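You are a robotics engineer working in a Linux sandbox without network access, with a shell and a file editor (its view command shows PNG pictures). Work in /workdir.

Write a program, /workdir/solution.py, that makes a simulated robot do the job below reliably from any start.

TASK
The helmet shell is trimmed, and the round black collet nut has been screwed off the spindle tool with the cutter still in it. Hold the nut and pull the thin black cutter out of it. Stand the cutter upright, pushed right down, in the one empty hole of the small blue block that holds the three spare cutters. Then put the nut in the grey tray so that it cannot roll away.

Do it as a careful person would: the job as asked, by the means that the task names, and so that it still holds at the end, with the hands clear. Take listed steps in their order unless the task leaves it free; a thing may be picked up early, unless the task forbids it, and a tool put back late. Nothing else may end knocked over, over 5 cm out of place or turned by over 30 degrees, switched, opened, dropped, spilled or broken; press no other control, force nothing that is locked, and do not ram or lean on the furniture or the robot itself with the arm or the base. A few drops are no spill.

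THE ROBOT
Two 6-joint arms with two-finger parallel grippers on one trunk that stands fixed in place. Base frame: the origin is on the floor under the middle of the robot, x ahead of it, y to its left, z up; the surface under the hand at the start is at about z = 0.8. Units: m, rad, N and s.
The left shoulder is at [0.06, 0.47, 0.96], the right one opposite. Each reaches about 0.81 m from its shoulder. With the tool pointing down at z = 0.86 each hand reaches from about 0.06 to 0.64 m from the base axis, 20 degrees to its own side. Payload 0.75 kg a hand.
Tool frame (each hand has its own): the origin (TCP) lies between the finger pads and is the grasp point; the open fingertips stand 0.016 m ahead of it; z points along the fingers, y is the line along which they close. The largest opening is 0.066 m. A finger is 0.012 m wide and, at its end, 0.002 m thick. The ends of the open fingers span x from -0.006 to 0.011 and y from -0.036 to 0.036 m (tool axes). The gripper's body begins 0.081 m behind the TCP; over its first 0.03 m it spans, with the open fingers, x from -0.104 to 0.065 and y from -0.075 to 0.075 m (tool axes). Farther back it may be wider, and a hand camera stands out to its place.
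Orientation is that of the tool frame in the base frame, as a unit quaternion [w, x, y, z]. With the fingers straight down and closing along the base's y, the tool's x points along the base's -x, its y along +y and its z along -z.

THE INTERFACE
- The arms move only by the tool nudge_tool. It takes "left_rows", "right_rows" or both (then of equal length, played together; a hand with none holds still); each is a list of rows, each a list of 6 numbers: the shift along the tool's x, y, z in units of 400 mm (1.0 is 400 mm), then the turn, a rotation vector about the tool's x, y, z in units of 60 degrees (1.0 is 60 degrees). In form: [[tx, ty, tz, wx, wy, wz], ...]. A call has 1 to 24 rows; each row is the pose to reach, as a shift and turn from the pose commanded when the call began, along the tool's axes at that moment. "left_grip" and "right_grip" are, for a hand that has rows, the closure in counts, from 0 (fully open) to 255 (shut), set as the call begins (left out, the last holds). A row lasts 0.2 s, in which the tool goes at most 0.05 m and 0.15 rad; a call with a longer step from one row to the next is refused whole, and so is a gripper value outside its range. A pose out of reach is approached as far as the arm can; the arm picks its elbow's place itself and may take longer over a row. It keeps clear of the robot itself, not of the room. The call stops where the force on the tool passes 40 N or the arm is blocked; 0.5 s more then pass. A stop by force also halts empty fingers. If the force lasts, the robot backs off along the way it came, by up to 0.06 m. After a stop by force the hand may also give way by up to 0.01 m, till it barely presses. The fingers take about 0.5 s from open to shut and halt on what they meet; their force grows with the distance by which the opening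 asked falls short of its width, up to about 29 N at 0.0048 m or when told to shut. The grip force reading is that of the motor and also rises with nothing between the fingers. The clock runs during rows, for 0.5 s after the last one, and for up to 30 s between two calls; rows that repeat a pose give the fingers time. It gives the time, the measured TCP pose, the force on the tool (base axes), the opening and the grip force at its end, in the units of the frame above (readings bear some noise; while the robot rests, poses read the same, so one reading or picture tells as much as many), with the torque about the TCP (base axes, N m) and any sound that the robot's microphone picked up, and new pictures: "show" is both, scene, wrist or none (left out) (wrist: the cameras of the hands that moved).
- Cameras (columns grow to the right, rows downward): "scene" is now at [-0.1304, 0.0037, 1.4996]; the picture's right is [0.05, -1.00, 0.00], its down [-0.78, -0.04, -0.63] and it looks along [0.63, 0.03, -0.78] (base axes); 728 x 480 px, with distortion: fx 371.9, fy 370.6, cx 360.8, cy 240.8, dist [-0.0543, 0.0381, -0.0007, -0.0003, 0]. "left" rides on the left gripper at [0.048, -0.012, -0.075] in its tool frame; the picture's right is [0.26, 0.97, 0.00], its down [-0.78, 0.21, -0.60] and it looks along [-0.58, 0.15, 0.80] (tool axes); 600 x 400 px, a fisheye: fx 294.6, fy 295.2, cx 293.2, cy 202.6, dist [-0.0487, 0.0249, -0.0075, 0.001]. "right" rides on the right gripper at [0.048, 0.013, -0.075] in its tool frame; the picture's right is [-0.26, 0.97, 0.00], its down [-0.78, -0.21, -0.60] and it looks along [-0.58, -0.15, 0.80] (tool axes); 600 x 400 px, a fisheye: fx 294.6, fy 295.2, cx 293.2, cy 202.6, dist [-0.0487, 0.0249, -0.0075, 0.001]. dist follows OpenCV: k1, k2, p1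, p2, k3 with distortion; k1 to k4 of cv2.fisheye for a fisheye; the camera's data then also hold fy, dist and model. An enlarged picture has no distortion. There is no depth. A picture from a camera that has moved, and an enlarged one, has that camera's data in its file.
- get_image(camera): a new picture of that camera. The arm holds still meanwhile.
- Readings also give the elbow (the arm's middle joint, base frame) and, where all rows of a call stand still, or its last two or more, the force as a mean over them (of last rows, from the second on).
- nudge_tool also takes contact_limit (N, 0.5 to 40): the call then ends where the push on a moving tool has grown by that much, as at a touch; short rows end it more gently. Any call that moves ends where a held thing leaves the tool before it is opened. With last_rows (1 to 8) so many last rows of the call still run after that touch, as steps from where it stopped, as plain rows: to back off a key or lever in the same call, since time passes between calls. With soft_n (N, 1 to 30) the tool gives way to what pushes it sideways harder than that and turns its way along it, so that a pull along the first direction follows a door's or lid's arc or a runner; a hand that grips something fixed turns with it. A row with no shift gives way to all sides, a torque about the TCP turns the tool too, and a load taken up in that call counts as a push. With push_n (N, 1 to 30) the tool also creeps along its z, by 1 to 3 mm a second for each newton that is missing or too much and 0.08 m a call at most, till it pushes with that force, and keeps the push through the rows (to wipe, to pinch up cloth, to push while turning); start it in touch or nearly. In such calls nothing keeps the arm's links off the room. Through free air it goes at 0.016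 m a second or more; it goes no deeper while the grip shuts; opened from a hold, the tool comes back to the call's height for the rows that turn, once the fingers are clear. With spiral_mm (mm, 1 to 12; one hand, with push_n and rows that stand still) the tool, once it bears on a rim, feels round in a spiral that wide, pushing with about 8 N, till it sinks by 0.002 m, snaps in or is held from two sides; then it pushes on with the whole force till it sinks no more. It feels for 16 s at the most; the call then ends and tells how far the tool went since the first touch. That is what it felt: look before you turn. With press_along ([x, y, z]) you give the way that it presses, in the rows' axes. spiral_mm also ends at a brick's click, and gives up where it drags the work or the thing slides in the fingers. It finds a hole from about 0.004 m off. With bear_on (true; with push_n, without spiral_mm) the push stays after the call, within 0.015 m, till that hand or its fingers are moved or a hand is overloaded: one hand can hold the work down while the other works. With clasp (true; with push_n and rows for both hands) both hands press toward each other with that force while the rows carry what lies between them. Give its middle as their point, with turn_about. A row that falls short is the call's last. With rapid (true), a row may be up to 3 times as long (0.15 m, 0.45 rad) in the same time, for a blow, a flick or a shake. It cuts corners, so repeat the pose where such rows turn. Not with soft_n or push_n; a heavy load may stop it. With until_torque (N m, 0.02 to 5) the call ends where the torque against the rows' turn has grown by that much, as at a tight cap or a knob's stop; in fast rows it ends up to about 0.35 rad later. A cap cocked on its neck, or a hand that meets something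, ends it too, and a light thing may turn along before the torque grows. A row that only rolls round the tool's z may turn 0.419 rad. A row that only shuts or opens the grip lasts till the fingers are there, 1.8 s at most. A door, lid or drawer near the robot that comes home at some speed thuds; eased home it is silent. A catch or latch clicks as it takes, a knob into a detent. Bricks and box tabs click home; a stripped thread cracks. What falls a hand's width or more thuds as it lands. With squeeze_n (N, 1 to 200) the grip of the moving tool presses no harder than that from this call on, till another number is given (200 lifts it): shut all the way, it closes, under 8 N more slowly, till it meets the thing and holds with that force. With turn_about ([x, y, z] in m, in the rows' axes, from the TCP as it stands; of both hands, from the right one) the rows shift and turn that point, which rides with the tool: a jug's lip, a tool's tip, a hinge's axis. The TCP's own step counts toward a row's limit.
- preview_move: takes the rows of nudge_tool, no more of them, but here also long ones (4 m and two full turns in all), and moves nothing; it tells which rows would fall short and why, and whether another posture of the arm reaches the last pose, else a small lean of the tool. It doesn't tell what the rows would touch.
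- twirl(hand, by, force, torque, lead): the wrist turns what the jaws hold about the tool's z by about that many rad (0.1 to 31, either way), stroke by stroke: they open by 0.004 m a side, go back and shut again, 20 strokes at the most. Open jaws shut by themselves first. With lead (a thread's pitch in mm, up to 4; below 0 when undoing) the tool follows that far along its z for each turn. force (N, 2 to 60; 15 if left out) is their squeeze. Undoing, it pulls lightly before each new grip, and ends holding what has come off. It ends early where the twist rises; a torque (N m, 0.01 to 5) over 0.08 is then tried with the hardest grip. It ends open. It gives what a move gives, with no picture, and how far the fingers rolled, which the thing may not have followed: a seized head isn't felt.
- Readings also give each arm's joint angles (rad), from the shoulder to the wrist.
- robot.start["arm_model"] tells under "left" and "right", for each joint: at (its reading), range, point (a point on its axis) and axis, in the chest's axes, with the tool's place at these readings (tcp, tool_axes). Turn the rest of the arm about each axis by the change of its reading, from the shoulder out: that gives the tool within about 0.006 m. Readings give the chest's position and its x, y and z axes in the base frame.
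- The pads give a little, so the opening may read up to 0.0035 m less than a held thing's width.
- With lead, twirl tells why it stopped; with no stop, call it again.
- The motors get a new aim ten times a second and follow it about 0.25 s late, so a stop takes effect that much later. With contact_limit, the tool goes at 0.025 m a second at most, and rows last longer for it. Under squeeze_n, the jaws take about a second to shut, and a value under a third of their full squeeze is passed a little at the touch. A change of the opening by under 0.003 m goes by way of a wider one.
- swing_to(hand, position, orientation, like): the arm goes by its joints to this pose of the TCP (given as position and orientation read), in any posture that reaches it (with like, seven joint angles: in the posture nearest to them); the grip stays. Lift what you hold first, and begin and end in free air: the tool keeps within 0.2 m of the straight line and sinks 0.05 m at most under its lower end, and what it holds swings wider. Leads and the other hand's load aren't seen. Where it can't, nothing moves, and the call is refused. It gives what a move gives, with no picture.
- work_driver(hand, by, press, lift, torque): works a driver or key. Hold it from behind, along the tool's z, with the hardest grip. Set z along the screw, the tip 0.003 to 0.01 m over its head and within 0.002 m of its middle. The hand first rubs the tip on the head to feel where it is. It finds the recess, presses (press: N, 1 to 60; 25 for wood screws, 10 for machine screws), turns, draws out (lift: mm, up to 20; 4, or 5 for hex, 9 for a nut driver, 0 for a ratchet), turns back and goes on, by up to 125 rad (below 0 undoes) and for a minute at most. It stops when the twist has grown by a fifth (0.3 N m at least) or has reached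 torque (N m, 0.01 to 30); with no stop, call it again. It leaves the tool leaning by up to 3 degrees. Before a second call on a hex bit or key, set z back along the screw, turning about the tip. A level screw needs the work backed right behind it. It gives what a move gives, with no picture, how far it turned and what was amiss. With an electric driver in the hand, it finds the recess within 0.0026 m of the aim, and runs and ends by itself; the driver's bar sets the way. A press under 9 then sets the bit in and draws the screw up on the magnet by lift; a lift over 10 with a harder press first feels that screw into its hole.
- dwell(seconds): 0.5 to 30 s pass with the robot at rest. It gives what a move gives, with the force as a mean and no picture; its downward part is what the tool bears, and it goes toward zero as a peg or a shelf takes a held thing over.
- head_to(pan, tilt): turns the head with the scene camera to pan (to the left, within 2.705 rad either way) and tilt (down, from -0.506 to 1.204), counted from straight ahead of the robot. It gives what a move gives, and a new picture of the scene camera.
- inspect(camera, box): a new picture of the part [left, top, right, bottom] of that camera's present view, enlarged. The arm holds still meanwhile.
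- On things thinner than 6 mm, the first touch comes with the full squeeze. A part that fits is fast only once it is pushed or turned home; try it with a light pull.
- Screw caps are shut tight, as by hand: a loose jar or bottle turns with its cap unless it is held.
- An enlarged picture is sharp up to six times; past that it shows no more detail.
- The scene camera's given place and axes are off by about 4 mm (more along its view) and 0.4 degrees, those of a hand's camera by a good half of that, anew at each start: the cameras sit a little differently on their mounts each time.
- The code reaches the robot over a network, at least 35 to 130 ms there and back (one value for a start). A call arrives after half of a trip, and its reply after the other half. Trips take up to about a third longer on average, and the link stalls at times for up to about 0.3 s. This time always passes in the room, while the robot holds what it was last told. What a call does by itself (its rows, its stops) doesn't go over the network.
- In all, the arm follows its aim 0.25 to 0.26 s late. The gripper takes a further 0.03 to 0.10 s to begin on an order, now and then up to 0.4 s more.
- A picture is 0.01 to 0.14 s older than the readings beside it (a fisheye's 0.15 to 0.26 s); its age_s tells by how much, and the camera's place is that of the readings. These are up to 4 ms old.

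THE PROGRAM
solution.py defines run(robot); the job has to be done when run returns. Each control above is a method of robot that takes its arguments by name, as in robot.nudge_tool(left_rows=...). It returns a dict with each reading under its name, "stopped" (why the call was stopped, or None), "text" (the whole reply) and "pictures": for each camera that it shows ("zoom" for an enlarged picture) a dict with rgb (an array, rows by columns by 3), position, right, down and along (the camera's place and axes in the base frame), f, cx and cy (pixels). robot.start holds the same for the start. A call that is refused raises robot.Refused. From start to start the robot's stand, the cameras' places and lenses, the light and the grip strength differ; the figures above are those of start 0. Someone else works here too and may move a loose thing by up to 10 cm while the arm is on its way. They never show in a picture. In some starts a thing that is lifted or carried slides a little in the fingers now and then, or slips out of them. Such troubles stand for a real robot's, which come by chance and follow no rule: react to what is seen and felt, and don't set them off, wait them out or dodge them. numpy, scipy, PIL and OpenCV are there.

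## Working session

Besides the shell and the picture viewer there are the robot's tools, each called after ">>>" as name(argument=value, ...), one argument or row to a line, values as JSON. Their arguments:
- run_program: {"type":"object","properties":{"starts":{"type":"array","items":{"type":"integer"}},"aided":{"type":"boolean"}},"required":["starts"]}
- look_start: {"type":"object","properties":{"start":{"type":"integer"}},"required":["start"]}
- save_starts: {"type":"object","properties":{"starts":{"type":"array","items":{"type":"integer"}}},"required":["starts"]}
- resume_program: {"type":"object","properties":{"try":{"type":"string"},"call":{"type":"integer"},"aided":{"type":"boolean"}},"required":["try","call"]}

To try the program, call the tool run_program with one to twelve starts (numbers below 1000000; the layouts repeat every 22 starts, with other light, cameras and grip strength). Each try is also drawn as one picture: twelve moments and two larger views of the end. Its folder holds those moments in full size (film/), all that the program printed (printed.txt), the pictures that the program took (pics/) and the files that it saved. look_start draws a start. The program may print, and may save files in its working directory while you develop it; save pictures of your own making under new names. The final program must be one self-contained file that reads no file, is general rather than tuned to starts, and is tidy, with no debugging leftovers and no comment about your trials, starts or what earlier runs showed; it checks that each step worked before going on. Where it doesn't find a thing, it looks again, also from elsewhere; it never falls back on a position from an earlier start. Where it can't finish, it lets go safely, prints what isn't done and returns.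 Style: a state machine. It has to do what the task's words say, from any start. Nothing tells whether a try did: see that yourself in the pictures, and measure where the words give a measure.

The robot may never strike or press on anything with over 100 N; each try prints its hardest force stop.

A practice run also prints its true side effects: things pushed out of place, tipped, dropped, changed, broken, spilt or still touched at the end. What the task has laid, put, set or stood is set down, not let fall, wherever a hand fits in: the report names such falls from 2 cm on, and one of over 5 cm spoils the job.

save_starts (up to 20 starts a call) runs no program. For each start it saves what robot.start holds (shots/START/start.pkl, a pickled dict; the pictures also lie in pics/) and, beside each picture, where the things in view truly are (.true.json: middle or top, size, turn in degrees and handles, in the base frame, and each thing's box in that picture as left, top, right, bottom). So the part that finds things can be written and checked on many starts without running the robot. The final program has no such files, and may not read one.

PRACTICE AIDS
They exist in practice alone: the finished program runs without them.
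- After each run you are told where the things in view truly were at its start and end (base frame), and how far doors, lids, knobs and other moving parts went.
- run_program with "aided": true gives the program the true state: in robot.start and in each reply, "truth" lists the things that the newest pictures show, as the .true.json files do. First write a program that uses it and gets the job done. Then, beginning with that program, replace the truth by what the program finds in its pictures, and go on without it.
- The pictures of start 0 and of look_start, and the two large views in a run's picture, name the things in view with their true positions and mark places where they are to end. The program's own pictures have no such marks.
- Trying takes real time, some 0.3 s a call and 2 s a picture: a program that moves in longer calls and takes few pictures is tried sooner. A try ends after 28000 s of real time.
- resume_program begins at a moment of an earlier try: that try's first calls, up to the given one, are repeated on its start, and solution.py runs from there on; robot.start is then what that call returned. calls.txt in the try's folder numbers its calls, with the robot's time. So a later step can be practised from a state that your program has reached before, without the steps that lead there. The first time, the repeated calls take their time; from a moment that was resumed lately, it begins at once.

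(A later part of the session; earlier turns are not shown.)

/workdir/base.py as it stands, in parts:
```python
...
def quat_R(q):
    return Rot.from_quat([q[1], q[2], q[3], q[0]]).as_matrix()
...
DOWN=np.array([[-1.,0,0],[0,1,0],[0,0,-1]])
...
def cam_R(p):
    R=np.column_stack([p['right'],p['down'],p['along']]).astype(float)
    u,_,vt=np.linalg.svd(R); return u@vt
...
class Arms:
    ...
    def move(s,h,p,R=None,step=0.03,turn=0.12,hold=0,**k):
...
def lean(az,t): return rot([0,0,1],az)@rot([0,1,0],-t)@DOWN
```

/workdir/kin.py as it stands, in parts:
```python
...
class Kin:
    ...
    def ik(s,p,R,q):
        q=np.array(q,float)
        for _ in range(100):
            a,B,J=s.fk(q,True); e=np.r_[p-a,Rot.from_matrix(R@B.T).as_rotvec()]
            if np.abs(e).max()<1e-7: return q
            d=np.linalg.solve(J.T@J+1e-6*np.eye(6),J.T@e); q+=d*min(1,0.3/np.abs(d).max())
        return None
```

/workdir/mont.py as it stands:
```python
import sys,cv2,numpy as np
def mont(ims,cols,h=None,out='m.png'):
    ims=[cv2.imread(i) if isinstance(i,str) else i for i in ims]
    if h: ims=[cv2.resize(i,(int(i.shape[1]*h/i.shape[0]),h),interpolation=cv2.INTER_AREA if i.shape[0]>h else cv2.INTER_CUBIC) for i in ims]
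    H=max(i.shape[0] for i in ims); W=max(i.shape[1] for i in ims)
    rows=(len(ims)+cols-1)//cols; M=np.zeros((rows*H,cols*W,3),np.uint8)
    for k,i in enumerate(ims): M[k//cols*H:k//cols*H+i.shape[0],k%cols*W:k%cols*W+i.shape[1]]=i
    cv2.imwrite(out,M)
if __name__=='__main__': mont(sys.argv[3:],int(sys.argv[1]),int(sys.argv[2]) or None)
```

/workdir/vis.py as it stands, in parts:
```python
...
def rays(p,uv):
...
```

```bash
cd /workdir; cat > a6.py <<'E'
from kin import *
np.set_printoptions(precision=1,suppress=True,linewidth=200)
L=pickle.load(open('runs/007_start1/log.pkl','rb')); K=Kin(pickle.load(open('shots/1/start.pkl','rb')),'left'); h='left'
pp=None
for n,k,o in L:
    if 'rec' in k:
        t,(pc,Rc)=k['rec']; q=np.array(o[h+'_joint angles'])[K.keep]; p=np.array(o[h+'_position']); R=quat_R(o[h+'_orientation'])
        qm=K.ik(p,R,q); qc=K.ik(pc,Rc,q)
        if pp is not None: print(t,o['t'],'dp',(p-pp)*1e3,'dq',(qm-qq)*1e3,'e',(qc-qm)*1e3)
        pp=p;qq=qm
E
python3 a6.py
```

```text
creep 14.3 dp [-0.4  0.3 -0.4] dq [ 0.8 -0.   1.7 -0.9  0.8 -0.4] e [  2.2  -2.   11.8 -27.5 -10.7  36.1]
creep 19.0 dp [-0.1  0.3 -0.3] dq [-0.2 -0.3  1.6 -1.2 -0.7  1.6] e [  2.3  -1.7  10.1 -26.4 -10.   34.6]
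creep 23.6 dp [-0.2  0.   0. ] dq [ 0.5 -0.3  0.4 -0.   0.3  0.4] e [  1.9  -1.4   9.7 -26.4 -10.3  34.2]
creep 28.1 dp [-0.1  0.   0. ] dq [ 0.2 -0.1  0.2 -0.   0.1  0.2] e [  1.6  -1.3   9.5 -26.3 -10.4  34. ]
creep 32.8 dp [-0.1  0.   0. ] dq [ 0.2 -0.1  0.2 -0.   0.1  0.2] e [  1.4  -1.1   9.3 -26.3 -10.6  33.8]
creep 37.3 dp [0.  0.  0.1] dq [ 0.  -0.2 -0.1  0.3  0.1 -0.4] e [  1.4  -0.9   9.4 -26.6 -10.7  34.1]
creep 41.9 dp [ 0.  -0.1  0. ] dq [ 0.1  0.2 -0.4  0.1  0.2 -0.1] e [  1.3  -1.2   9.8 -26.7 -10.8  34.2]
dn 42.7 dp [  1.1  -1.4 -10.8] dq [ -0.3  22.6  15.3 -46.8 -22.5  71.8] e [  1.5  15.9  16.4 -34.3 -12.9  40.8]
dn 43.6 dp [ 0.   0.1 -1.8] dq [ 0.2  3.2  3.7 -8.8 -2.9  8.9] e [  1.4  13.8  13.2 -26.9 -10.5  33.9]
dn 44.4 dp [-0.4  0.3 -1.2] dq [0.7 2.2 0.5 1.3 1.5 2.3] e [  0.7  12.7  13.2 -29.6 -12.6  33.6]
dn 45.2 dp [ 0.1 -0.1 -0.2] dq [ 0.4  1.   0.4 -3.6  0.3  3.7] e [  0.2  12.7  13.3 -27.4 -13.4  31.9]
dn 46.0 dp [-0.1  0.1 -0.3] dq [ 0.   0.8 -1.2  3.4  1.4 -3.4] e [  0.2  12.9  14.9 -32.3 -15.4  37.3]
dn 46.8 dp [ 0.5 -0.1 -0.9] dq [-1.   2.1  1.6 -6.7 -3.4  7.4] e [  1.2  11.8  13.8 -27.  -12.5  32. ]
dn 47.6 dp [-0.4  0.3 -0.8] dq [ 0.3  0.   3.3 -3.2 -1.9  2.8] e [  0.9  12.9  10.9 -25.1 -11.2  31.1]
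dn 48.4 dp [ 0.1 -0.4 -0.7] dq [ 0.3  2.5 -0.9 -1.3 -0.4  2.1] e [  0.5  11.5  12.3 -25.2 -11.3  31. ]
dn 49.2 dp [-0.2  0.  -0.6] dq [-0.3  0.3  0.9  0.9 -2.  -1.9] e [  0.9  12.2  11.9 -27.6  -9.9  34.9]
dn 50.0 dp [-0.1  0.1 -0.2] dq [ 0.3  0.4  0.2 -0.1  0.8  2.5] e [  0.5  12.8  12.2 -28.9 -11.2  34.4]
dn 50.8 dp [ 0.   0.  -0.2] dq [-0.2  0.   0.8 -1.2 -1.3 -0.6] e [  0.8  13.8  11.9 -29.2 -10.5  37. ]
dn 51.6 dp [-0.1  0.3 -0.8] dq [ 0.1  0.6  3.5 -6.6 -1.9 10.1] e [  0.7  14.3   8.8 -24.   -9.1  28.9]
dn 52.5 dp [-0.2  0.1 -0.3] dq [ 0.3  0.7 -1.   3.5  1.5 -3.3] e [  0.4  14.6  10.3 -29.  -11.2  34.3]
dn 53.3 dp [-0.2  0.2 -0.1] dq [ 0.2 -0.5  1.2 -0.6 -0.1  1. ] e [  0.2  16.2   9.5 -29.8 -11.6  35.3]
dn 54.3 dp [-0.1  0.2 -1.3] dq [-0.3  1.7  2.8 -4.5 -2.7  4.2] e [  0.5  15.6   7.1 -26.7  -9.4  33.1]
dn 55.1 dp [ 0.   0.1 -0.2] dq [-0.1  0.2  0.6 -0.7 -0.4  0.9] e [  0.6  16.4   7.  -27.4  -9.6  34.2]
dn 55.9 dp [ 0.   0.  -0.1] dq [ 0.5  1.  -1.1  1.   2.   3.1] e [  0.1  16.5   8.6 -29.8 -12.1  33.1]
same 56.7 dp [-0.1  0.  -0.6] dq [ 0.   0.7  1.4 -2.3 -1.6  1.2] e [  0.1  15.8   7.2 -27.5 -10.5  31.9]
same 57.5 dp [-0.1  0.  -0.2] dq [ 0.2  0.3  0.4 -0.5 -0.1  1. ] e [ -0.1  15.5   6.8 -26.9 -10.4  30.9]
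same 58.3 dp [-0.1  0.1 -0.2] dq [-0.4 -0.2  0.   2.5 -0.8 -2.2] e [  0.3  15.7   6.8 -29.4  -9.6  33. ]
y 59.1 dp [ -1.   13.4 -12.6] dq [-15.7   1.   45.7 -26.9 -17.8  19.3] e [ -5.1 -18.3  13.8 -29.4 -13.6  32.2]
y 59.9 dp [ 0.   0.5 -0.3] dq [-1.3 -0.7  1.2  1.5 -1.7 -1.5] e [ -4.2 -18.3  13.6 -31.4 -12.3  34.2]
y 60.8 dp [0.1 1.1 0.3] dq [-1.8 -2.9  3.4 -1.1 -1.4 -0.1] e [ -2.9 -16.   11.3 -30.9 -11.3  34.6]
y 61.8 dp [0.1 0.1 0. ] dq [-0.1 -0.2  1.5 -4.2 -0.7  2. ] e [ -3.3 -16.5  10.8 -27.3 -11.1  33. ]
y 62.5 dp [ 0.1  1.  -0.4] dq [-2.2 -1.4  2.8  0.2 -2.7 -0.7] e [ -1.4 -15.7   9.  -28.1  -8.8  34.1]
y 63.4 dp [-0.1  0.2  0. ] dq [-0.1 -0.6  0.9 -0.3 -0.2  0.4] e [ -1.8 -15.8   9.1 -28.3  -9.1  34. ]
y 64.2 dp [ 0.   0.1 -0.1] dq [-0.1  0.   0.4 -0.5 -0.3  0.5] e [ -2.1 -16.5   9.7 -28.3  -9.3  33.9]
y 65.0 dp [-0.1  0.2  0. ] dq [-0.1 -0.6  0.9 -0.3 -0.2  0.4] e [ -2.5 -16.6   9.9 -28.5  -9.6  33.8]
y 65.8 dp [ 0.  -0.1 -0.2] dq [ 0.1  0.7 -0.2 -0.4 -0.1  0.7] e [ -3.1 -17.9  11.1 -28.7 -10.   33.4]
y 66.6 dp [-0.1  0.2  0.2] dq [-0.1 -1.   0.7  0.3  0.1 -0.4] e [ -3.5 -17.5  11.4 -29.5 -10.5  34.2]
y 67.4 dp [0.  0.1 0. ] dq [-0.1 -0.2  0.3 -0.2 -0.1  0.1] e [ -3.8 -18.   12.  -29.8 -10.7  34.4]
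y 68.3 dp [0.  0.2 0. ] dq [-0.3 -0.4  0.7 -0.4 -0.3  0.2] e [ -3.9 -18.2  12.4 -30.  -10.9  34.5]
y 69.1 dp [0.6 0.6 0.2] dq [-1.5  0.2 -1.2  1.6  1.8 -1.8] e [ -2.9 -19.1  14.6 -32.2 -13.1  36.7]
y 69.9 dp [0.  0.1 0.4] dq [-0.7 -1.9  1.2 -0.5 -2.   0.3] e [ -2.6 -17.8  14.4 -32.3 -11.6  36.8]
y 70.7 dp [ 0.1  0.4 -0.2] dq [-1.1 -0.6  1.9 -2.1 -2.  -0.2] e [ -2.  -17.8  13.5 -30.8 -10.   37.4]
y 71.5 dp [ 0.1  0.6 -0.2] dq [-1.1 -0.7  2.  -1.7 -1.2  1.4] e [ -1.3 -17.8  12.5 -29.6  -9.2  36.4]
y 72.3 dp [-0.1  0.2  0. ] dq [-0.1 -0.6  0.9 -0.3 -0.2  0.4] e [ -1.7 -17.8  12.6 -29.8  -9.5  36.3]
x 73.1 dp [11.2  4.1  2.9] dq [-32.2   0.5 -13.6   1.2 -17.6 -24.2] e [ -4.7   2.6  -6.8 -32.5 -13.3  31.2]
x 74.0 dp [ 1.3 -0.7  1.1] dq [-2.5 -0.4 -3.  -1.6 -3.5 -1. ] e [ -2.9   3.5  -4.4 -30.8 -10.2  31.6]
x 74.8 dp [ 0.2 -0.2  0.3] dq [ 0.1  0.4 -2.   2.   1.4 -0.6] e [ -3.7   3.5  -3.1 -32.9 -12.   31.5]
x 75.7 dp [ 0.3 -0.3  0.4] dq [-0.8 -0.6 -0.8  0.4 -1.8 -0.9] e [ -3.6   4.5  -3.  -33.2 -10.7  31.8]
x 76.5 dp [ 0.2 -0.3  0.3] dq [ 0.5  0.5 -0.9 -1.9  1.1  1.5] e [ -4.8   4.4  -2.7 -31.3 -12.2  29.6]
x 77.3 dp [0.8 0.6 0.4] dq [-2.8 -1.  -0.2  0.2 -1.6 -2.7] e [ -2.7   5.8  -3.2 -31.5 -11.   31.7]
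x 78.1 dp [ 0.2 -0.2  0.3] dq [-0.5 -0.6  0.2 -1.7 -1.6  1.5] e [ -3.    6.9  -4.1 -29.7  -9.8  29.6]
x 79.0 dp [ 0.2 -0.2  0.2] dq [ 0.1  0.6 -1.9  1.7  1.3 -0.2] e [ -3.7   6.7  -2.9 -31.4 -11.5  29.1]
x 79.8 dp [ 0.1 -0.3  0.1] dq [-0.   0.2 -0.8  0.2 -0.6 -2.3] e [ -4.4   6.9  -2.8 -31.6 -11.3  30.8]
x 80.6 dp [0.5 0.3 0.1] dq [-1.9 -0.5  0.3 -0.9 -2.1 -2.5] e [ -3.2   7.8  -3.9 -30.7  -9.6  32.7]
x 81.5 dp [ 0.3 -0.4  0.1] dq [-0.1  1.1 -2.1  1.1  0.3 -1.5] e [ -3.8   7.2  -2.4 -31.7 -10.4  33.6]
x 82.3 dp [0.4 0.  0.2] dq [-0.7  0.5 -1.7  1.3  0.7 -0.3] e [ -3.9   7.1  -1.5 -33.1 -11.5  33.3]
x 83.1 dp [ 0.2 -0.3  0.2] dq [ 0.   0.5 -1.7  1.2  0.4 -1.6] e [ -4.6   7.1  -0.5 -34.2 -12.3  34.3]
x 83.9 dp [ 0.1 -0.2  0.2] dq [ 0.4  0.   0.3 -3.1 -0.1  1. ] e [ -5.6   7.5  -1.5 -31.1 -12.6  32.8]
x 84.7 dp [0.6 0.5 0.2] dq [-1.9 -0.3 -0.4  0.5 -0.3 -0.2] e [ -4.4   8.2  -1.7 -31.5 -12.7  32.3]
x 85.5 dp [ 0.1 -0.2  0.2] dq [-0.7 -1.   0.7 -1.1 -2.9 -0.8] e [ -4.3   9.6  -3.1 -30.4 -10.2  32.5]
x 86.4 dp [ 0.3 -0.3  0.2] dq [ 0.1  1.1 -2.5  2.   1.5 -5. ] e [ -5.1   9.   -1.3 -32.3 -12.1  36.9]
```

```bash
cd /workdir; python3 -c "
import cv2,numpy as np
from mont import mont
o=[]
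for h in('left','right'):
  for s in range(6):
    a=cv2.imread(f'shots/{s}/pics/000_{h}.png')[90:230,140:460]
    o.append(cv2.resize((255*(a/255.)**0.7).astype(np.uint8),None,fx=2,fy=2,interpolation=cv2.INTER_CUBIC))
mont(o,3)
"
```

```text
(no output)
```

View /workdir/m.png

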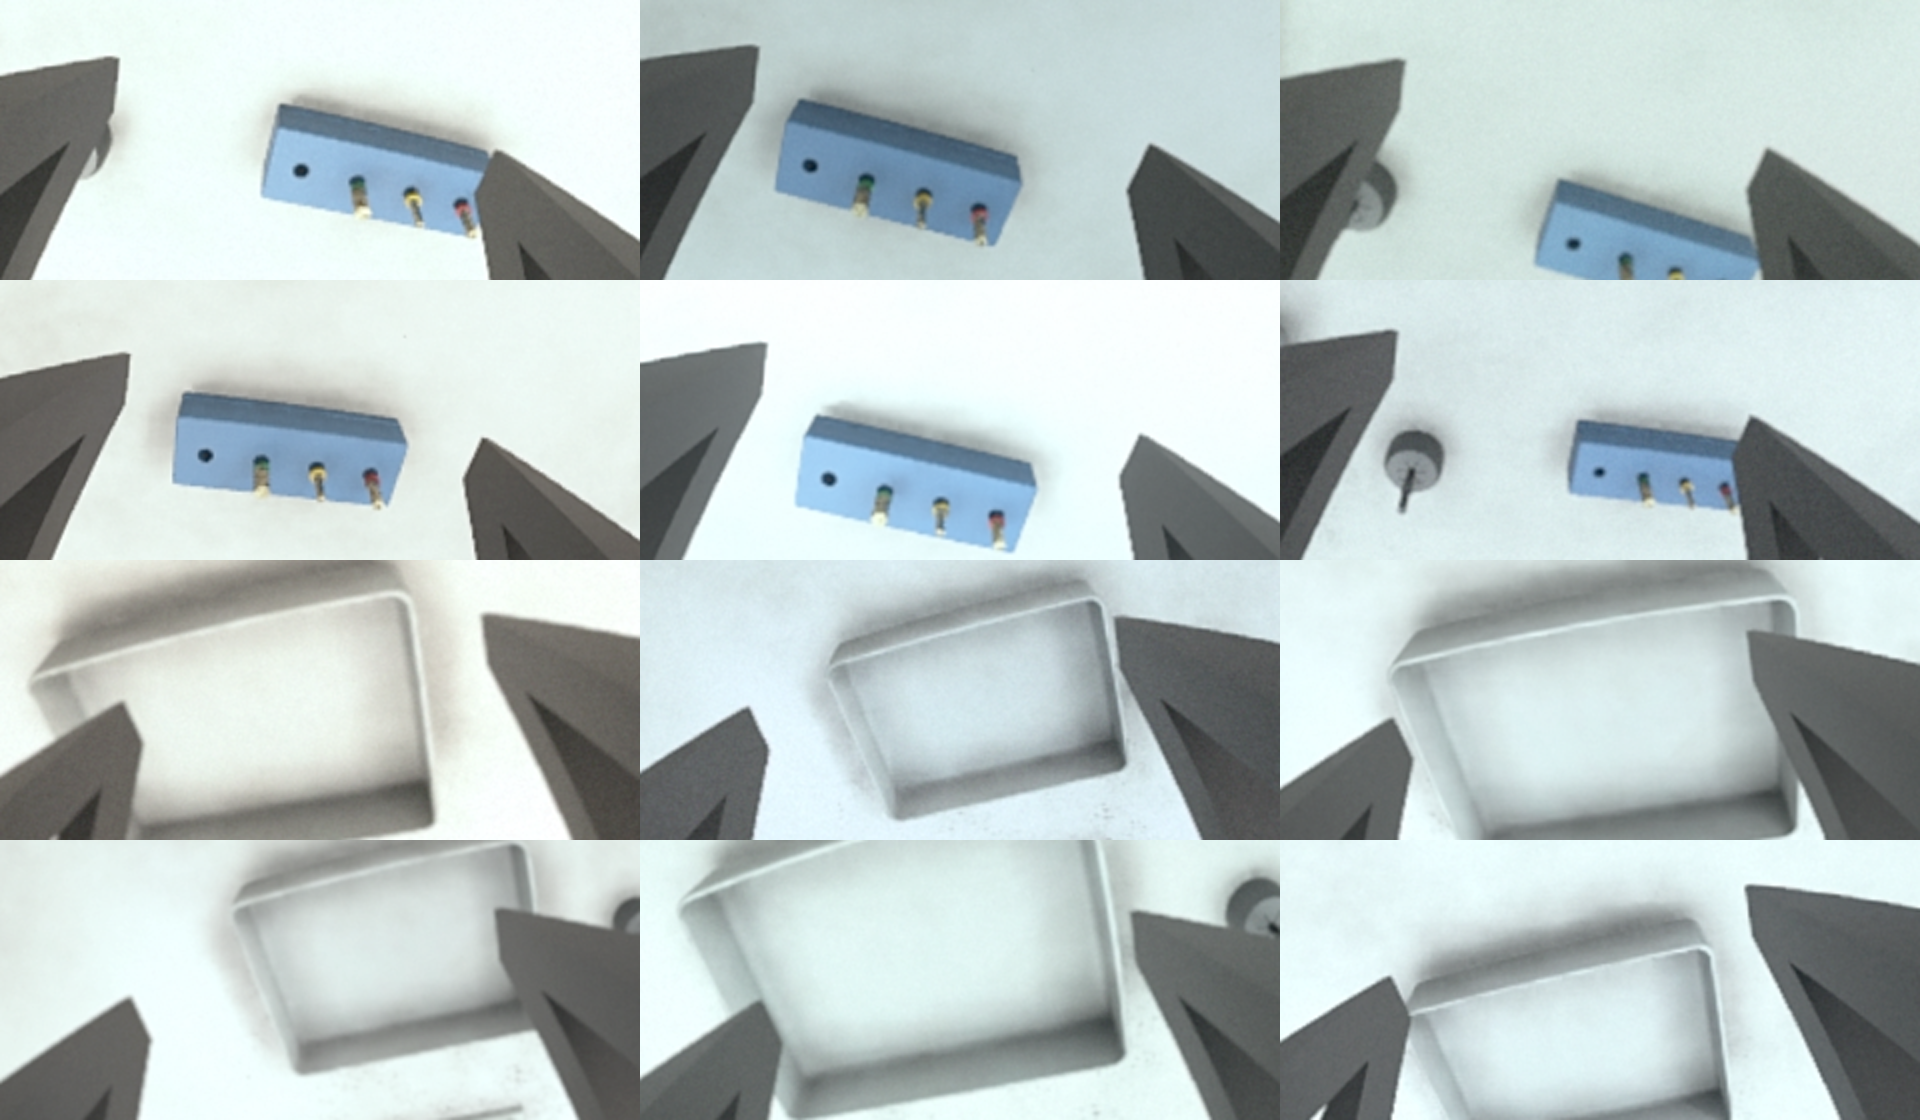

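```bash
cd /workdir; cat > a7.py <<'E'
from kin import *
from scipy.spatial import ConvexHull,cKDTree,Delaunay
np.set_printoptions(precision=2,suppress=True,linewidth=200)
def prism(zx,y0,y1): return np.array([[x,y,z] for z,x in zx for y in(y0,y1)],float)
def box(z0,z1,x0,x1,y0,y1): return prism([(z0,x0),(z0,x1),(z1,x0),(z1,x1)],y0,y1)
def surf(V):
    h=ConvexHull(V); o=[]
    for s in h.simplices:
        T=V[s]; n=int(max(np.linalg.norm(T-np.roll(T,1,0),axis=1))/3)+1
        o+=[(T[0]*i+T[1]*j+T[2]*(n-i-j))/n for i in range(n+1) for j in range(n+1-i)]
    return np.unique(np.round(o),axis=0)
def hand(o,side):
    f=np.vstack([box(16,16,-3,7,o,o+2),box(-48,-48,-26,31,o,o+22),box(-75,-75,-20,22,o-8,o+22)])
    P=[f,f*[1,-1,1],box(-103,-75,-18,28,-75,75),box(-135,-86,-38,15,-28,28),prism([(-95,-106),(-118,-117),(-138,-75),(-115,-63)],-23,23),box(-133,-117,-63,-38,-20,20),prism([(-74,56),(-85,64),(-96,48),(-85,40)],side*12-12,side*12+12),box(-210,-135,-30,30,-30,30)]
    return [surf(p) for p in P]
names='f f bar motor d405 stalk eye wrist'.split()
Lh=hand(12,-1);Rh=hand(21,1)
li=np.concatenate([[i]*len(p) for i,p in enumerate(Lh)]);ri=np.concatenate([[i]*len(p) for i,p in enumerate(Rh)]);Lh=np.vstack(Lh);Rh=np.vstack(Rh)
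for tr,tl in[(50,45),(50,50),(55,45),(55,50),(55,55)]:
    out=[]
    for da in(110,120,135,150,180):
        A=(Lh-[2,0,7])@lean(0,tl).T+[0,0,53]; B=(Rh-[2,0,7])@lean(da,tr).T+[0,0,13]
        d,j=cKDTree(B).query(A); k=d.argmin(); out.append(f'{da}: {d[k]:.0f} {names[li[k]]}-{names[ri[j[k]]]}')
    print(tr,tl,out,'right lowest',B[:,2].min().round(),'eye',B[ri==6,2].min().round(),'left eye',A[li==6,2].min().round())
st=pickle.load(open('shots/0/start.pkl','rb'))
K={h:Kin(st,h) for h in('left','right')}
def go(h,p,az,t):
    k=K[h]; q=k.at.copy(); p0=k.p
    for s in np.linspace(0,2,60)[1:]:
        q=k.ik(p0+(np.array(p)-p0)*s/2,lean(az*min(s,1),t*max(0,s-1)),q)
        if q is None: break
    print(h,p,az,t,q)
for y in(-0.02,0.04,0.1):
  for az in(110,120,130): go('right',[0.33,y,0.82],az,52)
  for az in(-30,-15): go('left',[0.33,y,0.86],az,50)
import json
from vis import rays
p=st['pictures']['scene']
for uv in[(360,314),(360,340),(200,303),(600,326),(200,326)]:
    r=cam_R(p)@rays(p,uv)[0]; print(uv,[ (p['position']+r*(z-p['position'][2])/r[2]).round(3) for z in(0.8,0.835)])
E
python3 a7.py
```

```text
50 45 ['110: 0 f-f', '120: 2 f-f', '135: 5 f-f', '150: 7 f-f', '180: 7 f-f'] right lowest 3.0 eye 23.0 left eye 72.0
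50 50 ['110: 0 f-f', '120: 2 f-f', '135: 5 f-f', '150: 7 f-f', '180: 7 f-f'] right lowest 3.0 eye 23.0 left eye 63.0
55 45 ['110: 2 f-f', '120: 5 f-f', '135: 7 f-f', '150: 8 f-f', '180: 9 f-f'] right lowest 4.0 eye 15.0 left eye 72.0
55 50 ['110: 2 f-f', '120: 4 f-f', '135: 7 f-f', '150: 8 f-f', '180: 9 f-f'] right lowest 4.0 eye 15.0 left eye 63.0
55 55 ['110: 1 f-f', '120: 4 f-f', '135: 7 f-f', '150: 8 f-f', '180: 9 f-f'] right lowest 4.0 eye 15.0 left eye 55.0
right [0.33, -0.02, 0.82] 110 52 [ 0.75  0.67  1.7   1.29  0.86 -2.12]
right [0.33, -0.02, 0.82] 120 52 [ 0.73  0.73  1.56  1.14  1.01 -2.1 ]
right [0.33, -0.02, 0.82] 130 52 [ 0.73  0.81  1.42  1.03  1.17 -2.1 ]
left [0.33, -0.02, 0.86] -30 50 [ 1.25  0.55  1.73 -1.35  0.55  1.83]
left [0.33, -0.02, 0.86] -15 50 [ 1.31  0.63  1.57 -1.16  0.81  1.84]
right [0.33, 0.04, 0.82] 110 52 [ 0.84  0.78  1.47  1.23  0.83 -1.95]
right [0.33, 0.04, 0.82] 120 52 [ 0.82  0.85  1.33  1.11  1.   -1.94]
right [0.33, 0.04, 0.82] 130 52 [ 0.81  0.93  1.15  1.01  1.18 -1.93]
left [0.33, 0.04, 0.86] -30 50 [ 1.2   0.42  1.98 -1.58  0.5   2.06]
left [0.33, 0.04, 0.86] -15 50 [ 1.27  0.49  1.85 -1.3   0.73  2.01]
right [0.33, 0.1, 0.82] 110 52 [ 0.92  0.91  1.19  1.13  0.83 -1.73]
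right [0.33, 0.1, 0.82] 120 52 [ 0.89  1.    1.01  1.03  1.02 -1.73]
right [0.33, 0.1, 0.82] 130 52 [ 0.88  1.13  0.74  0.96  1.24 -1.71]
left [0.33, 0.1, 0.86] -30 50 [ 1.13  0.3   2.2  -1.84  0.47  2.29]
left [0.33, 0.1, 0.86] -15 50 [ 1.22  0.36  2.09 -1.46  0.68  2.17]
(360, 314) [array([0.23, 0.02, 0.8 ]), array([0.22, 0.02, 0.83])]
(360, 340) [array([0.18, 0.02, 0.8 ]), array([0.16, 0.02, 0.83])]
(200, 303) [array([0.24, 0.37, 0.8 ]), array([0.23, 0.35, 0.83])]
(600, 326) [array([ 0.23, -0.47,  0.8 ]), array([ 0.21, -0.45,  0.83])]
(200, 326) [array([0.19, 0.35, 0.8 ]), array([0.17, 0.33, 0.83])]
```

```bash
cd /workdir; (cat base.py; tail -n +2 kin.py) | sed 's/^        print(h,.cmd/        0 and print(h,'"'"'cmd/' > solution.py; cat >> solution.py <<'E'
def run(robot):
    A=Arms(robot)
    for h in('left','right'): A.cmd[h]=(A.cmd[h][0],DOWN)
    A.move('left',[0.25,0.25,1.02],lean(-25,10)); A.move('right',[0.33,-0.1,1.0],lean(125,10))
    W=np.array([0.33,0.03,0.90])
    A.move('right',W,lean(125,54),grip=90,hold=2)
    R=lean(-25,50); P=W+[0,0,0.043]
    A.move('left',P-R[:,2]*0.1,R,grip=200,hold=2,show='both')
    def prev(T):
        p0,R0=A.cmd['left']; d=R0.T@(T-p0); n=20
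        o=robot.preview_move(left_rows=[list(d*i/n/0.4)+[0,0,0] for i in range(1,n+1)]); print((T-P).round(3),o['text'][:260])
    for d in([0,0,0],[0,0,-0.02],[0,0,-0.04],[0.02,-0.01,0],[0.04,-0.02,0],[0.03,-0.015,-0.03],[0.01,0.02,-0.01],[-0.01,-0.02,-0.01]): prev(P+d)
    print(o.keys() if 0 else '')
E
```

```text
(no output)
```

>>> run_program(
  starts=[1],
  aided=true,
)

```text
start 1: the program ran to its end; ended at 12 s after 12 calls; force stops 0; side effects: none; picture: runs/008_start1/film.png
truly, at the start (base frame, m): collet nut middle [0.47, -0.05, 0.812], turned -90.0 degrees; black router burr middle [0.47, -0.05, 0.839], turned -90.0 degrees; fourth burr stand hole top [0.45, 0.075, 0.808], turned -90.0 degrees; scrap tray middle [0.45, -0.24, 0.822], turned -90.0 degrees; thick router burr middle [0.45, 0.105, 0.833], turned -90.0 degrees; slim router burr middle [0.45, 0.135, 0.833], turned -90.0 degrees; medium router burr middle [0.45, 0.165, 0.833], turned -90.0 degrees; burr stand middle [0.45, 0.12, 0.815], turned -90.0 degrees; spindle tool middle [0.69, 0.091, 0.867], turned 0.0 degrees; toggle clamp lever middle [0.629, -0.347, 0.917], turned to -0.0 degrees (shut 0.0, open 62.0)
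truly, at the end (base frame, m): collet nut middle [0.47, -0.05, 0.812], turned -90.0 degrees; black router burr middle [0.47, -0.05, 0.839], turned -90.0 degrees; fourth burr stand hole top [0.45, 0.075, 0.808], turned -90.0 degrees; scrap tray middle [0.45, -0.24, 0.822], turned -90.0 degrees; thick router burr middle [0.45, 0.105, 0.833], turned -90.0 degrees; burr stand middle [0.45, 0.12, 0.815], turned -90.0 degrees; slim router burr middle [0.45, 0.135, 0.833], turned -90.0 degrees; medium router burr middle [0.45, 0.165, 0.833], turned -90.0 degrees; spindle tool middle [0.69, 0.091, 0.867], turned 0.0 degrees
truly, parts that move: toggle clamp lever turns from 0 (shut) to 62 (open) degrees: -0 at the start, -0 to -0 on the way, -0 at the end
[0. 0. 0.] every row is in reach
[ 0.    0.   -0.02] every row is in reach
[ 0.    0.   -0.04] every row is in reach
[ 0.02 -0.01  0.  ] every row is in reach
[ 0.04 -0.02  0.  ] every row is in reach
[ 0.03  -0.015 -0.03 ] every row is in reach
[ 0.01  0.02 -0.01] every row is in reach
[-0.01 -0.02 -0.01] every row is in reach
```

```bash
cd /workdir/runs/008_start1/pics; ls; python3 ../../../mont.py 2 600 004_scene.png 004_left.png; mv m.png /workdir
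```

```text
000_left.json
000_left.png
000_right.json
000_right.png
000_scene.json
000_scene.png
005_left.json
005_left.png
005_scene.json
005_scene.png[ WARN:0@0.014] global loadsave.cpp:275 findDecoder imread_('004_scene.png'): can't open/read file: check file path/integrity
[ WARN:0@0.014] global loadsave.cpp:275 findDecoder imread_('004_left.png'): can't open/read file: check file path/integrity
Traceback (most recent call last):
  File "/workdir/runs/008_start1/pics/../../../mont.py", line 9, in <module>
    if __name__=='__main__': mont(sys.argv[3:],int(sys.argv[1]),int(sys.argv[2]) or None)
                             ~~~~^^^^^^^^^^^^^^^^^^^^^^^^^^^^^^^^^^^^^^^^^^^^^^^^^^^^^^^^
  File "/workdir/runs/008_start1/pics/../../../mont.py", line 4, in mont
    if h: ims=[cv2.resize(i,(int(i.shape[1]*h/i.shape[0]),h),interpolation=cv2.INTER_AREA if i.shape[0]>h else cv2.INTER_CUBIC) for i in ims]
                                 ^^^^^^^
AttributeError: 'NoneType' object has no attribute 'shape'
mv: cannot stat 'm.png': No such file or directory
```

View /workdir/m.png

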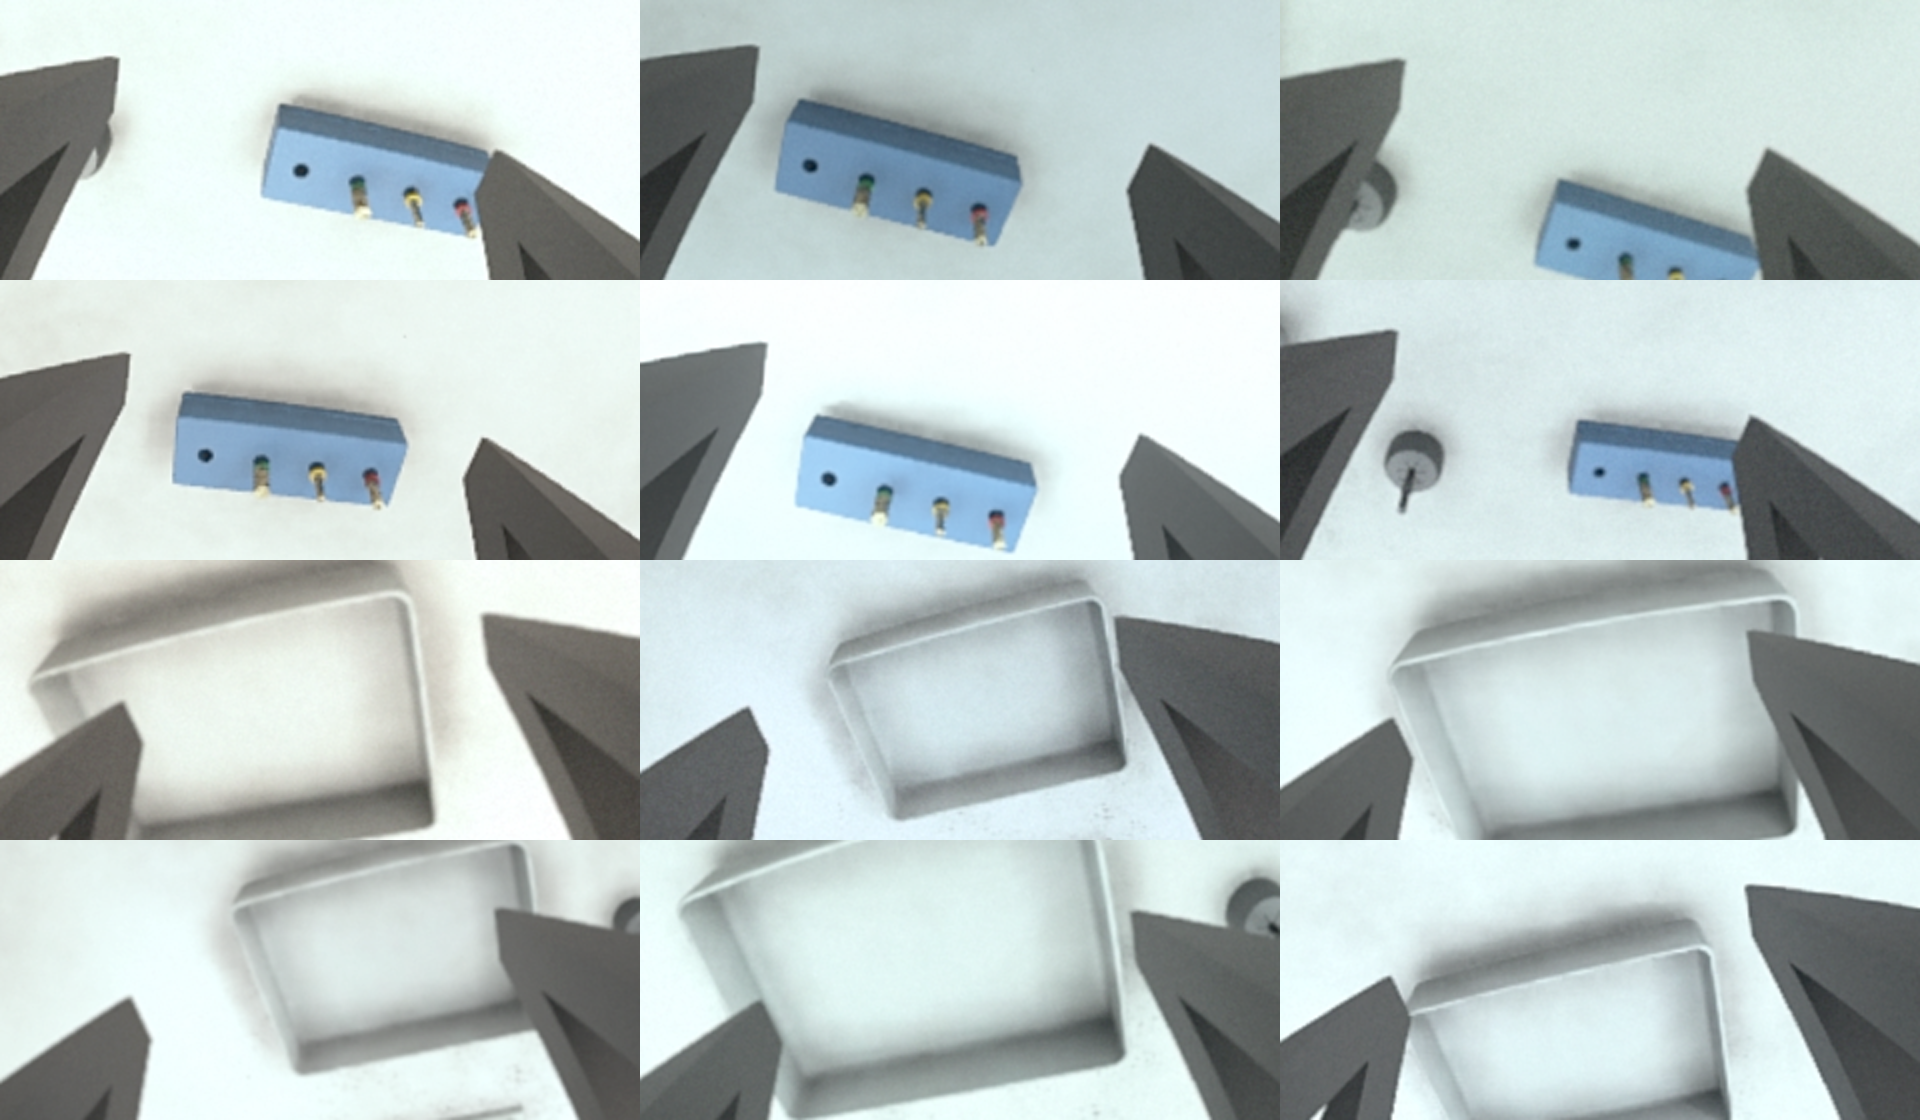

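```bash
mkdir -p /workdir/src; cd /workdir/src; cat > 0_head.py <<'E'
"""Pull the cutter out of the collet nut, stand it in the blue block and put the nut in the tray.

The scene camera tells roughly where things are. The arms' readings are off by centimetres,
so every approach is steered by fitting outlines of the known parts to the hand cameras' pictures.
"""
import itertools

import cv2
import numpy as np
from scipy.spatial.transform import Rotation

MM = 0.001
UP = np.array([0.0, 0.0, 1.0])
TABLE = 0.8


class Setback(Exception):
    """A step did not work; the state machine looks afresh at how things stand."""


# ---------------------------------------------------------------- geometry

def unit(v):
    return v / (np.linalg.norm(v, axis=-1, keepdims=True) + 1e-12)


def turn(vector):
    return Rotation.from_rotvec(vector).as_matrix()


def turn_vector(matrix):
    return Rotation.from_matrix(matrix).as_rotvec()


def yaw(degrees):
    return turn(UP * np.radians(degrees))


def heading_of(v):
    return np.degrees(np.arctan2(v[1], v[0]))


def angle_between(a, b):
    return np.degrees(np.arccos(np.clip(unit(a) @ unit(b), -1, 1)))


def turn_onto(a, b):
    """The smallest rotation that takes direction a to direction b."""
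    return turn(unit(np.cross(a, b)) * np.radians(angle_between(a, b)))


def nearest_rotation(matrix):
    u, _, vt = np.linalg.svd(matrix)
    return u @ vt


def leaning(heading, lean):
    """Tool axes with the fingers pointing along heading, lean degrees up from straight down."""
    return yaw(heading) @ turn([0, -np.radians(lean), 0]) @ np.diag([-1.0, 1.0, -1.0])


class Pose:
    """A position p with axes R."""

    def __init__(self, p, R=None):
        self.p = np.array(p, float)
        self.R = np.eye(3) if R is None else R

    def __matmul__(self, other):
        if isinstance(other, Pose):
            return Pose(self.p + self.R @ other.p, self.R @ other.R)
        return np.asarray(other) @ self.R.T + self.p

    def inverse(self):
        return Pose(-self.R.T @ self.p, self.R.T)

    def shifted(self, by):
        return Pose(self.p + by, self.R)

    def offset_to(self, other):
        return np.r_[other.p - self.p, turn_vector(other.R @ self.R.T)]

    def moved(self, offset):
        return Pose(self.p + offset[:3], turn(offset[3:]) @ self.R)

    @property
    def axis(self):
        return self.R[:, 2]


def point_jacobian(arm):
    """How a point at this lever from a pose's origin moves with the pose's shift and turn."""
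    arm = np.atleast_2d(arm)
    spin = np.stack([np.cross(axis, arm) for axis in np.eye(3)], axis=2)
    return np.concatenate([np.broadcast_to(np.eye(3), spin.shape), spin], axis=2)


E
cat > 1_arm.py <<'E'
# ---------------------------------------------------------------- arms

class Link:
    """The robot's controls, remembering the newest readings."""

    def __init__(self, robot):
        self.robot = robot
        self.readings = robot.start

    def call(self, control, **arguments):
        try:
            reply = getattr(self.robot, control)(**arguments)
        except self.robot.Refused as refusal:
            raise Setback(f"{control} was refused: {refusal}") from refusal
        if "left_position" in reply:
            self.readings = reply
        return reply


class Chain:
    """Kinematics of one arm, from the model that the robot gives."""

    def __init__(self, start, side):
        model = start["arm_model"][side]
        chest = Pose(start["chest position"], np.array(start["chest axes"], float).T)
        self.joints = [i for i, (low, high) in enumerate(model["range"]) if high > low]
        self.home = np.array(model["at"])[self.joints]
        self.limits = np.array(model["range"])[self.joints]
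        self.points = chest @ np.array(model["point"])[self.joints]
        self.axes = unit(np.array(model["axis"])[self.joints] @ chest.R.T)
        self.tool = chest @ Pose(model["tcp"], nearest_rotation(np.array(model["tool_axes"]).T))
        self.shoulder = self.points[1]

    def forward(self, q):
        """The tool's pose and Jacobian at joint angles q."""
        frame, axes, points = Pose(np.zeros(3)), [], []
        for R, axis, point in zip(turn(self.axes * (q - self.home)[:, None]), self.axes, self.points):
            axes.append(frame.R @ axis)
            points.append(frame @ point)
            frame = frame @ Pose(point - R @ point, R)
        tool = frame @ self.tool
        return tool, np.vstack([np.cross(axes, tool.p - np.array(points)).T, np.array(axes).T])

    def pose(self, q):
        return self.forward(q)[0]

    def solve(self, goal, q):
        """Joint angles near q that reach goal, or None."""
        for _ in range(25):
            tool, J = self.forward(q)
            error = tool.offset_to(goal)
            if np.abs(error).max() < 2e-5:
                return q
            step = np.linalg.solve(J.T @ J + 1e-6 * np.eye(6), J.T @ error)
            q = q + step * min(1.0, 0.4 / np.abs(step).max())
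        return None

    def posture(self, goal):
        """Joint angles for goal with the elbow up and the wrist unflipped, or None."""
        reach = goal.p - self.shoulder
        q = self.home.copy()
        q[0] += np.radians(heading_of(reach) - heading_of(self.tool.p - self.shoulder)) * self.axes[0, 2]
        q[3] = 0.0
        swing = turn_vector(goal.R @ self.pose(q).R.T) @ self.forward(q)[1][3:, 5]
        q[5] += swing
        begin = self.pose(q)
        offset = begin.offset_to(goal)
        for part in (0.25, 0.5, 0.75, 1.0):
            q = self.solve(begin.moved(offset * part), q)
            if q is None:
                return None
        return q

    def slack(self, q):
        """How far q is from the nearest joint limit, stretched elbow or straight wrist (rad)."""
        return min((q - self.limits[:, 0]).min(), (self.limits[:, 1] - q).min(), q[2] - 0.3, q[4] - 0.15)


class Arm:
    """Moves one hand in true coordinates, allowing for joint friction and for errors of the readings."""

    FRICTION_BAND = np.array([3.0, 17.0, 7.0, 3.0, 4.0, 3.0]) * 1e-3
    BIAS_SPREAD = np.r_[np.radians([1.5, 2.0, 2.0, 3.5, 3.5, 3.0]), [4 * MM] * 3]
    BIAS_DRIFT = np.r_[np.radians([0.2, 0.2, 0.3, 1.2, 1.2, 1.2]), [2.5 * MM] * 3]
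    FULL_OPENING = 0.066

    def __init__(self, link, side):
        self.link, self.side = link, side
        self.chain = Chain(link.readings, side)
        self.lead = np.zeros(6)            # how far each joint's command is ahead of the joint
        self.bias = np.zeros(9)            # true minus read: six joint angles, then a shift
        self.bias_cov = np.diag(self.BIAS_SPREAD ** 2)
        self.last_fix = self.angles()
        self.mount_error = np.zeros(3)     # of the hand's camera, in tool axes

    def reading(self, name):
        return self.link.readings[f"{self.side}_{name}"]

    @property
    def opening(self):
        return self.reading("opening")

    def read_pose(self):
        w, x, y, z = self.reading("orientation")
        return Pose(self.reading("position"), Rotation.from_quat([x, y, z, w]).as_matrix())

    def angles(self):
        """The joint angles, refined by the finer reading of the tool's position."""
        q = np.array(self.reading("joint angles"))[self.chain.joints]
        tool, J = self.chain.forward(q)
        return q + np.linalg.pinv(J[:3]) @ (self.reading("position") - tool.p)

    def pose(self):
        """Where the tool is believed to be truly."""
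        return self.chain.pose(self.angles() + self.bias[:6]).shifted(self.bias[6:])

    def bias_model(self):
        """How the tool's pose depends on the bias, and the bias's present covariance."""
        q = self.angles()
        travel = np.clip(np.linalg.norm(q - self.last_fix), 0.1, 1.0)
        J = np.hstack([self.chain.forward(q + self.bias[:6])[1], np.eye(6, 3)])
        return J, self.bias_cov + np.diag(self.BIAS_DRIFT ** 2) * travel

    def pose_cov(self):
        J, cov = self.bias_model()
        return J @ cov @ J.T

    def correct(self, true_pose, remaining_cov):
        """Take in a measurement that has put the tool at true_pose."""
        J, cov = self.bias_model()
        before = J @ cov @ J.T
        gain = cov @ J.T @ np.linalg.inv(before)
        for _ in range(3):
            self.bias += gain @ self.pose().offset_to(true_pose)
        self.bias_cov = cov - gain @ (before - remaining_cov) @ gain.T
        self.last_fix = self.angles()

    def play(self, commands, **options):
        """Command a series of joint angles, as rows relative to the present command."""
        origin = self.chain.pose(self.angles() + self.lead).inverse()
        steps = [origin @ self.chain.pose(q) for q in commands]
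        rows = [np.r_[s.p / 0.4, turn_vector(s.R) / np.radians(60)].tolist() for s in steps]
        if "opening" in options:
            closure = 255 * (1 - options.pop("opening") / self.FULL_OPENING)
            options[f"{self.side}_grip"] = int(round(closure))
        reply = self.link.call("nudge_tool", **{f"{self.side}_rows": rows}, **options)
        if reply["stopped"]:
            self.lead = np.zeros(6)
            raise Setback(f"the {self.side} arm was stopped: {reply['stopped']}")
        self.lead = commands[-1] - self.angles()

    def plan(self, goal, speed):
        """Motor angles along the straight way to goal, one set for each row."""
        begin = self.pose()
        offset = begin.offset_to(goal)
        rows = max(np.linalg.norm(offset[:3]) / (0.2 * speed), np.linalg.norm(offset[3:]) / 0.085)
        count = int(np.ceil(rows * 1.35))
        q, path = self.angles() + self.bias[:6], []
        for t in np.linspace(0, 1, max(count, 1) + 1)[1:]:
            eased = t + t * t * (1 - t)
            q = self.chain.solve(begin.moved(offset * eased).shifted(-self.bias[6:]), q)
            if q is None or (np.abs(q - self.bias[:6] - self.chain.limits.mean(1))
                             > np.ptp(self.chain.limits, axis=1) / 2).any():
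                raise Setback(f"the {self.side} hand cannot reach {goal.p.round(3)}")
            path.append(q - self.bias[:6])
        return path

    def move(self, goal, speed=0.15, **options):
        """Go straight to goal; each joint's command leads it by the friction it has to overcome."""
        path = self.plan(goal, speed)
        band = self.FRICTION_BAND
        for part in np.array_split(np.array(path), int(np.ceil(len(path) / 24))):
            begin = anchor = self.angles()
            lead, commands = np.clip(self.lead, -1.5 * band, 1.5 * band), []
            for q in part:
                moving = np.abs(q - anchor) > 0.0007
                way = np.sign(q - anchor)
                lead = np.where(moving & (lead * way < 0.7 * band), way * band, lead)
                anchor = np.where(moving, q, anchor)
                commands.append(q + lead)
            self.play(commands, **options)
            travelled = np.ptp(np.vstack([begin, part]), axis=0) > 0.08
            self.lead = np.where(travelled, np.sign(lead) * band, self.lead)

    def settle(self, goal, within=1.0 * MM, speed=0.05, tries=4):
        """Move to goal and make small corrections till the hand is there."""
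        for _ in range(tries):
            self.move(goal, speed)
            if np.linalg.norm(self.pose().p - goal.p) < within:
                return

    def press(self, shift, speed=0.03):
        """Shift the command only; against something solid this loads the soft joints."""
        q = self.angles() + self.lead
        command = self.chain.pose(q)
        count = int(np.ceil(np.linalg.norm(shift) / (0.2 * speed)))
        commands = []
        for part in np.linspace(0, 1, max(count, 1) + 1)[1:]:
            q = self.chain.solve(command.shifted(shift * part), q)
            if q is None:
                raise Setback(f"the {self.side} arm is at the end of its reach")
            commands.append(q)
        self.play(commands)

    def relax(self):
        """Take the load off the joints, so that the hand stays where it is."""
        q = self.angles()
        self.play([q + self.lead * part for part in (0.6, 0.3, 0.0)])

    def grip(self, opening, **options):
        self.play([self.angles() + self.lead] * 3, opening=opening, **options)


E
cat > dev.py <<'E'


# ================= development only
import pickle as _pickle, time as _time, traceback as _tb
_LOG = []
_NOTES = open('notes.txt', 'w')
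np.set_printoptions(precision=1, suppress=True, linewidth=200)
def note(*a):
    print(f'[{len(_LOG)}]', *a, file=_NOTES, flush=True)
_call = Link.call
def _logged(self, control, **k):
    r = _call(self, control, **k); _LOG.append((control, k, r)); return r
Link.call = _logged
_run = run
def run(robot):
    try:
        _run(robot)
    except Exception:
        print(_tb.format_exc()[-900:])
    finally:
        _pickle.dump((robot.start, _LOG), open('log.pkl', 'wb'))
E
cat > ../t1.py <<'E'
def run(robot):
    link=Link(robot); L,R=Arm(link,'left'),Arm(link,'right')
    nut=np.array([t for t in robot.start['truth'] if t['name']=='collet nut'][0]['centre']); nut[2]=0.8
    def zoom(a,X,half):
        pic=link.call('get_image',camera=a.side)['pictures'][a.side]; _LOG[-1][1]['tag']='nut'
        if half: link.call('inspect',camera=a.side,box=[300-half,0,300+half,int(4*half/3)])
    for a,s in((L,1),(R,-1)): a.move(Pose([0.27,s*0.33,1.05],leaning(0,10)),speed=0.17); note(a.side,a.pose().p*1e3)
    link.call('head_to',pan=0.0,tilt=0.88)
    link.call('inspect',camera='scene',box=[160,110,560,370])
    link.call('inspect',camera='scene',box=[300,190,420,290])
    a=R; G=leaning(45,28)
    for back in(0.13,0.07):
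        a.settle(Pose(nut+[0,0,0.015]-G[:,2]*back,G),speed=0.15); zoom(a,nut,150)
    a.move(Pose(nut+[-0.1,-0.02,0.15],leaning(0,25)))
    G=leaning(0,52)
    for back,up in((0.11,0.02),(0.07,0.0)):
        g=Pose(nut+[0,0,0.015+up]-G[:,2]*back,G); a.settle(g,speed=0.15); zoom(a,nut,150)
    g=g.shifted([-0.02,0,0.02]); a.settle(g)
    rng=np.random.default_rng(0)
    for i in range(10):
        d=rng.normal(size=3)*[2,2,2]*MM; out=[]
        for k in range(3):
            a.move(g.shifted(d),0.05); out.append((a.pose().p-g.p-d)*1e3)
        note('step',d*1e3,*out,'lead',a.lead*1e3)
    a.move(Pose(nut+[-0.1,-0.02,0.15],leaning(0,25)))
    a.move(Pose([0.27,-0.33,1.05],leaning(0,10)))
    a=L; a.move(Pose(nut+[-0.1,0.02,0.15],leaning(-10,25))); G=leaning(-10,50)
    for back in(0.10,0.05):
        g=Pose(nut+[0,0,0.056]-G[:,2]*back,G); a.settle(g,speed=0.15); zoom(a,nut,150)
    a.grip(0.014); note(a.opening); zoom(a,nut,0)
    g=g.shifted([-0.05,0.08,0.03]); a.settle(g)
    for i in range(10):
        d=rng.normal(size=3)*[1,1,1]*MM+[0,0,-0.002*i]; out=[]
        for k in range(3):
            a.move(g.shifted(d),0.05); out.append((a.pose().p-g.p-d)*1e3)
        note('step',d*1e3,*out,'lead',a.lead*1e3)
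E
cd ..; cat src/0_head.py src/1_arm.py t1.py src/dev.py > solution.py
```

```text
(no output)
```

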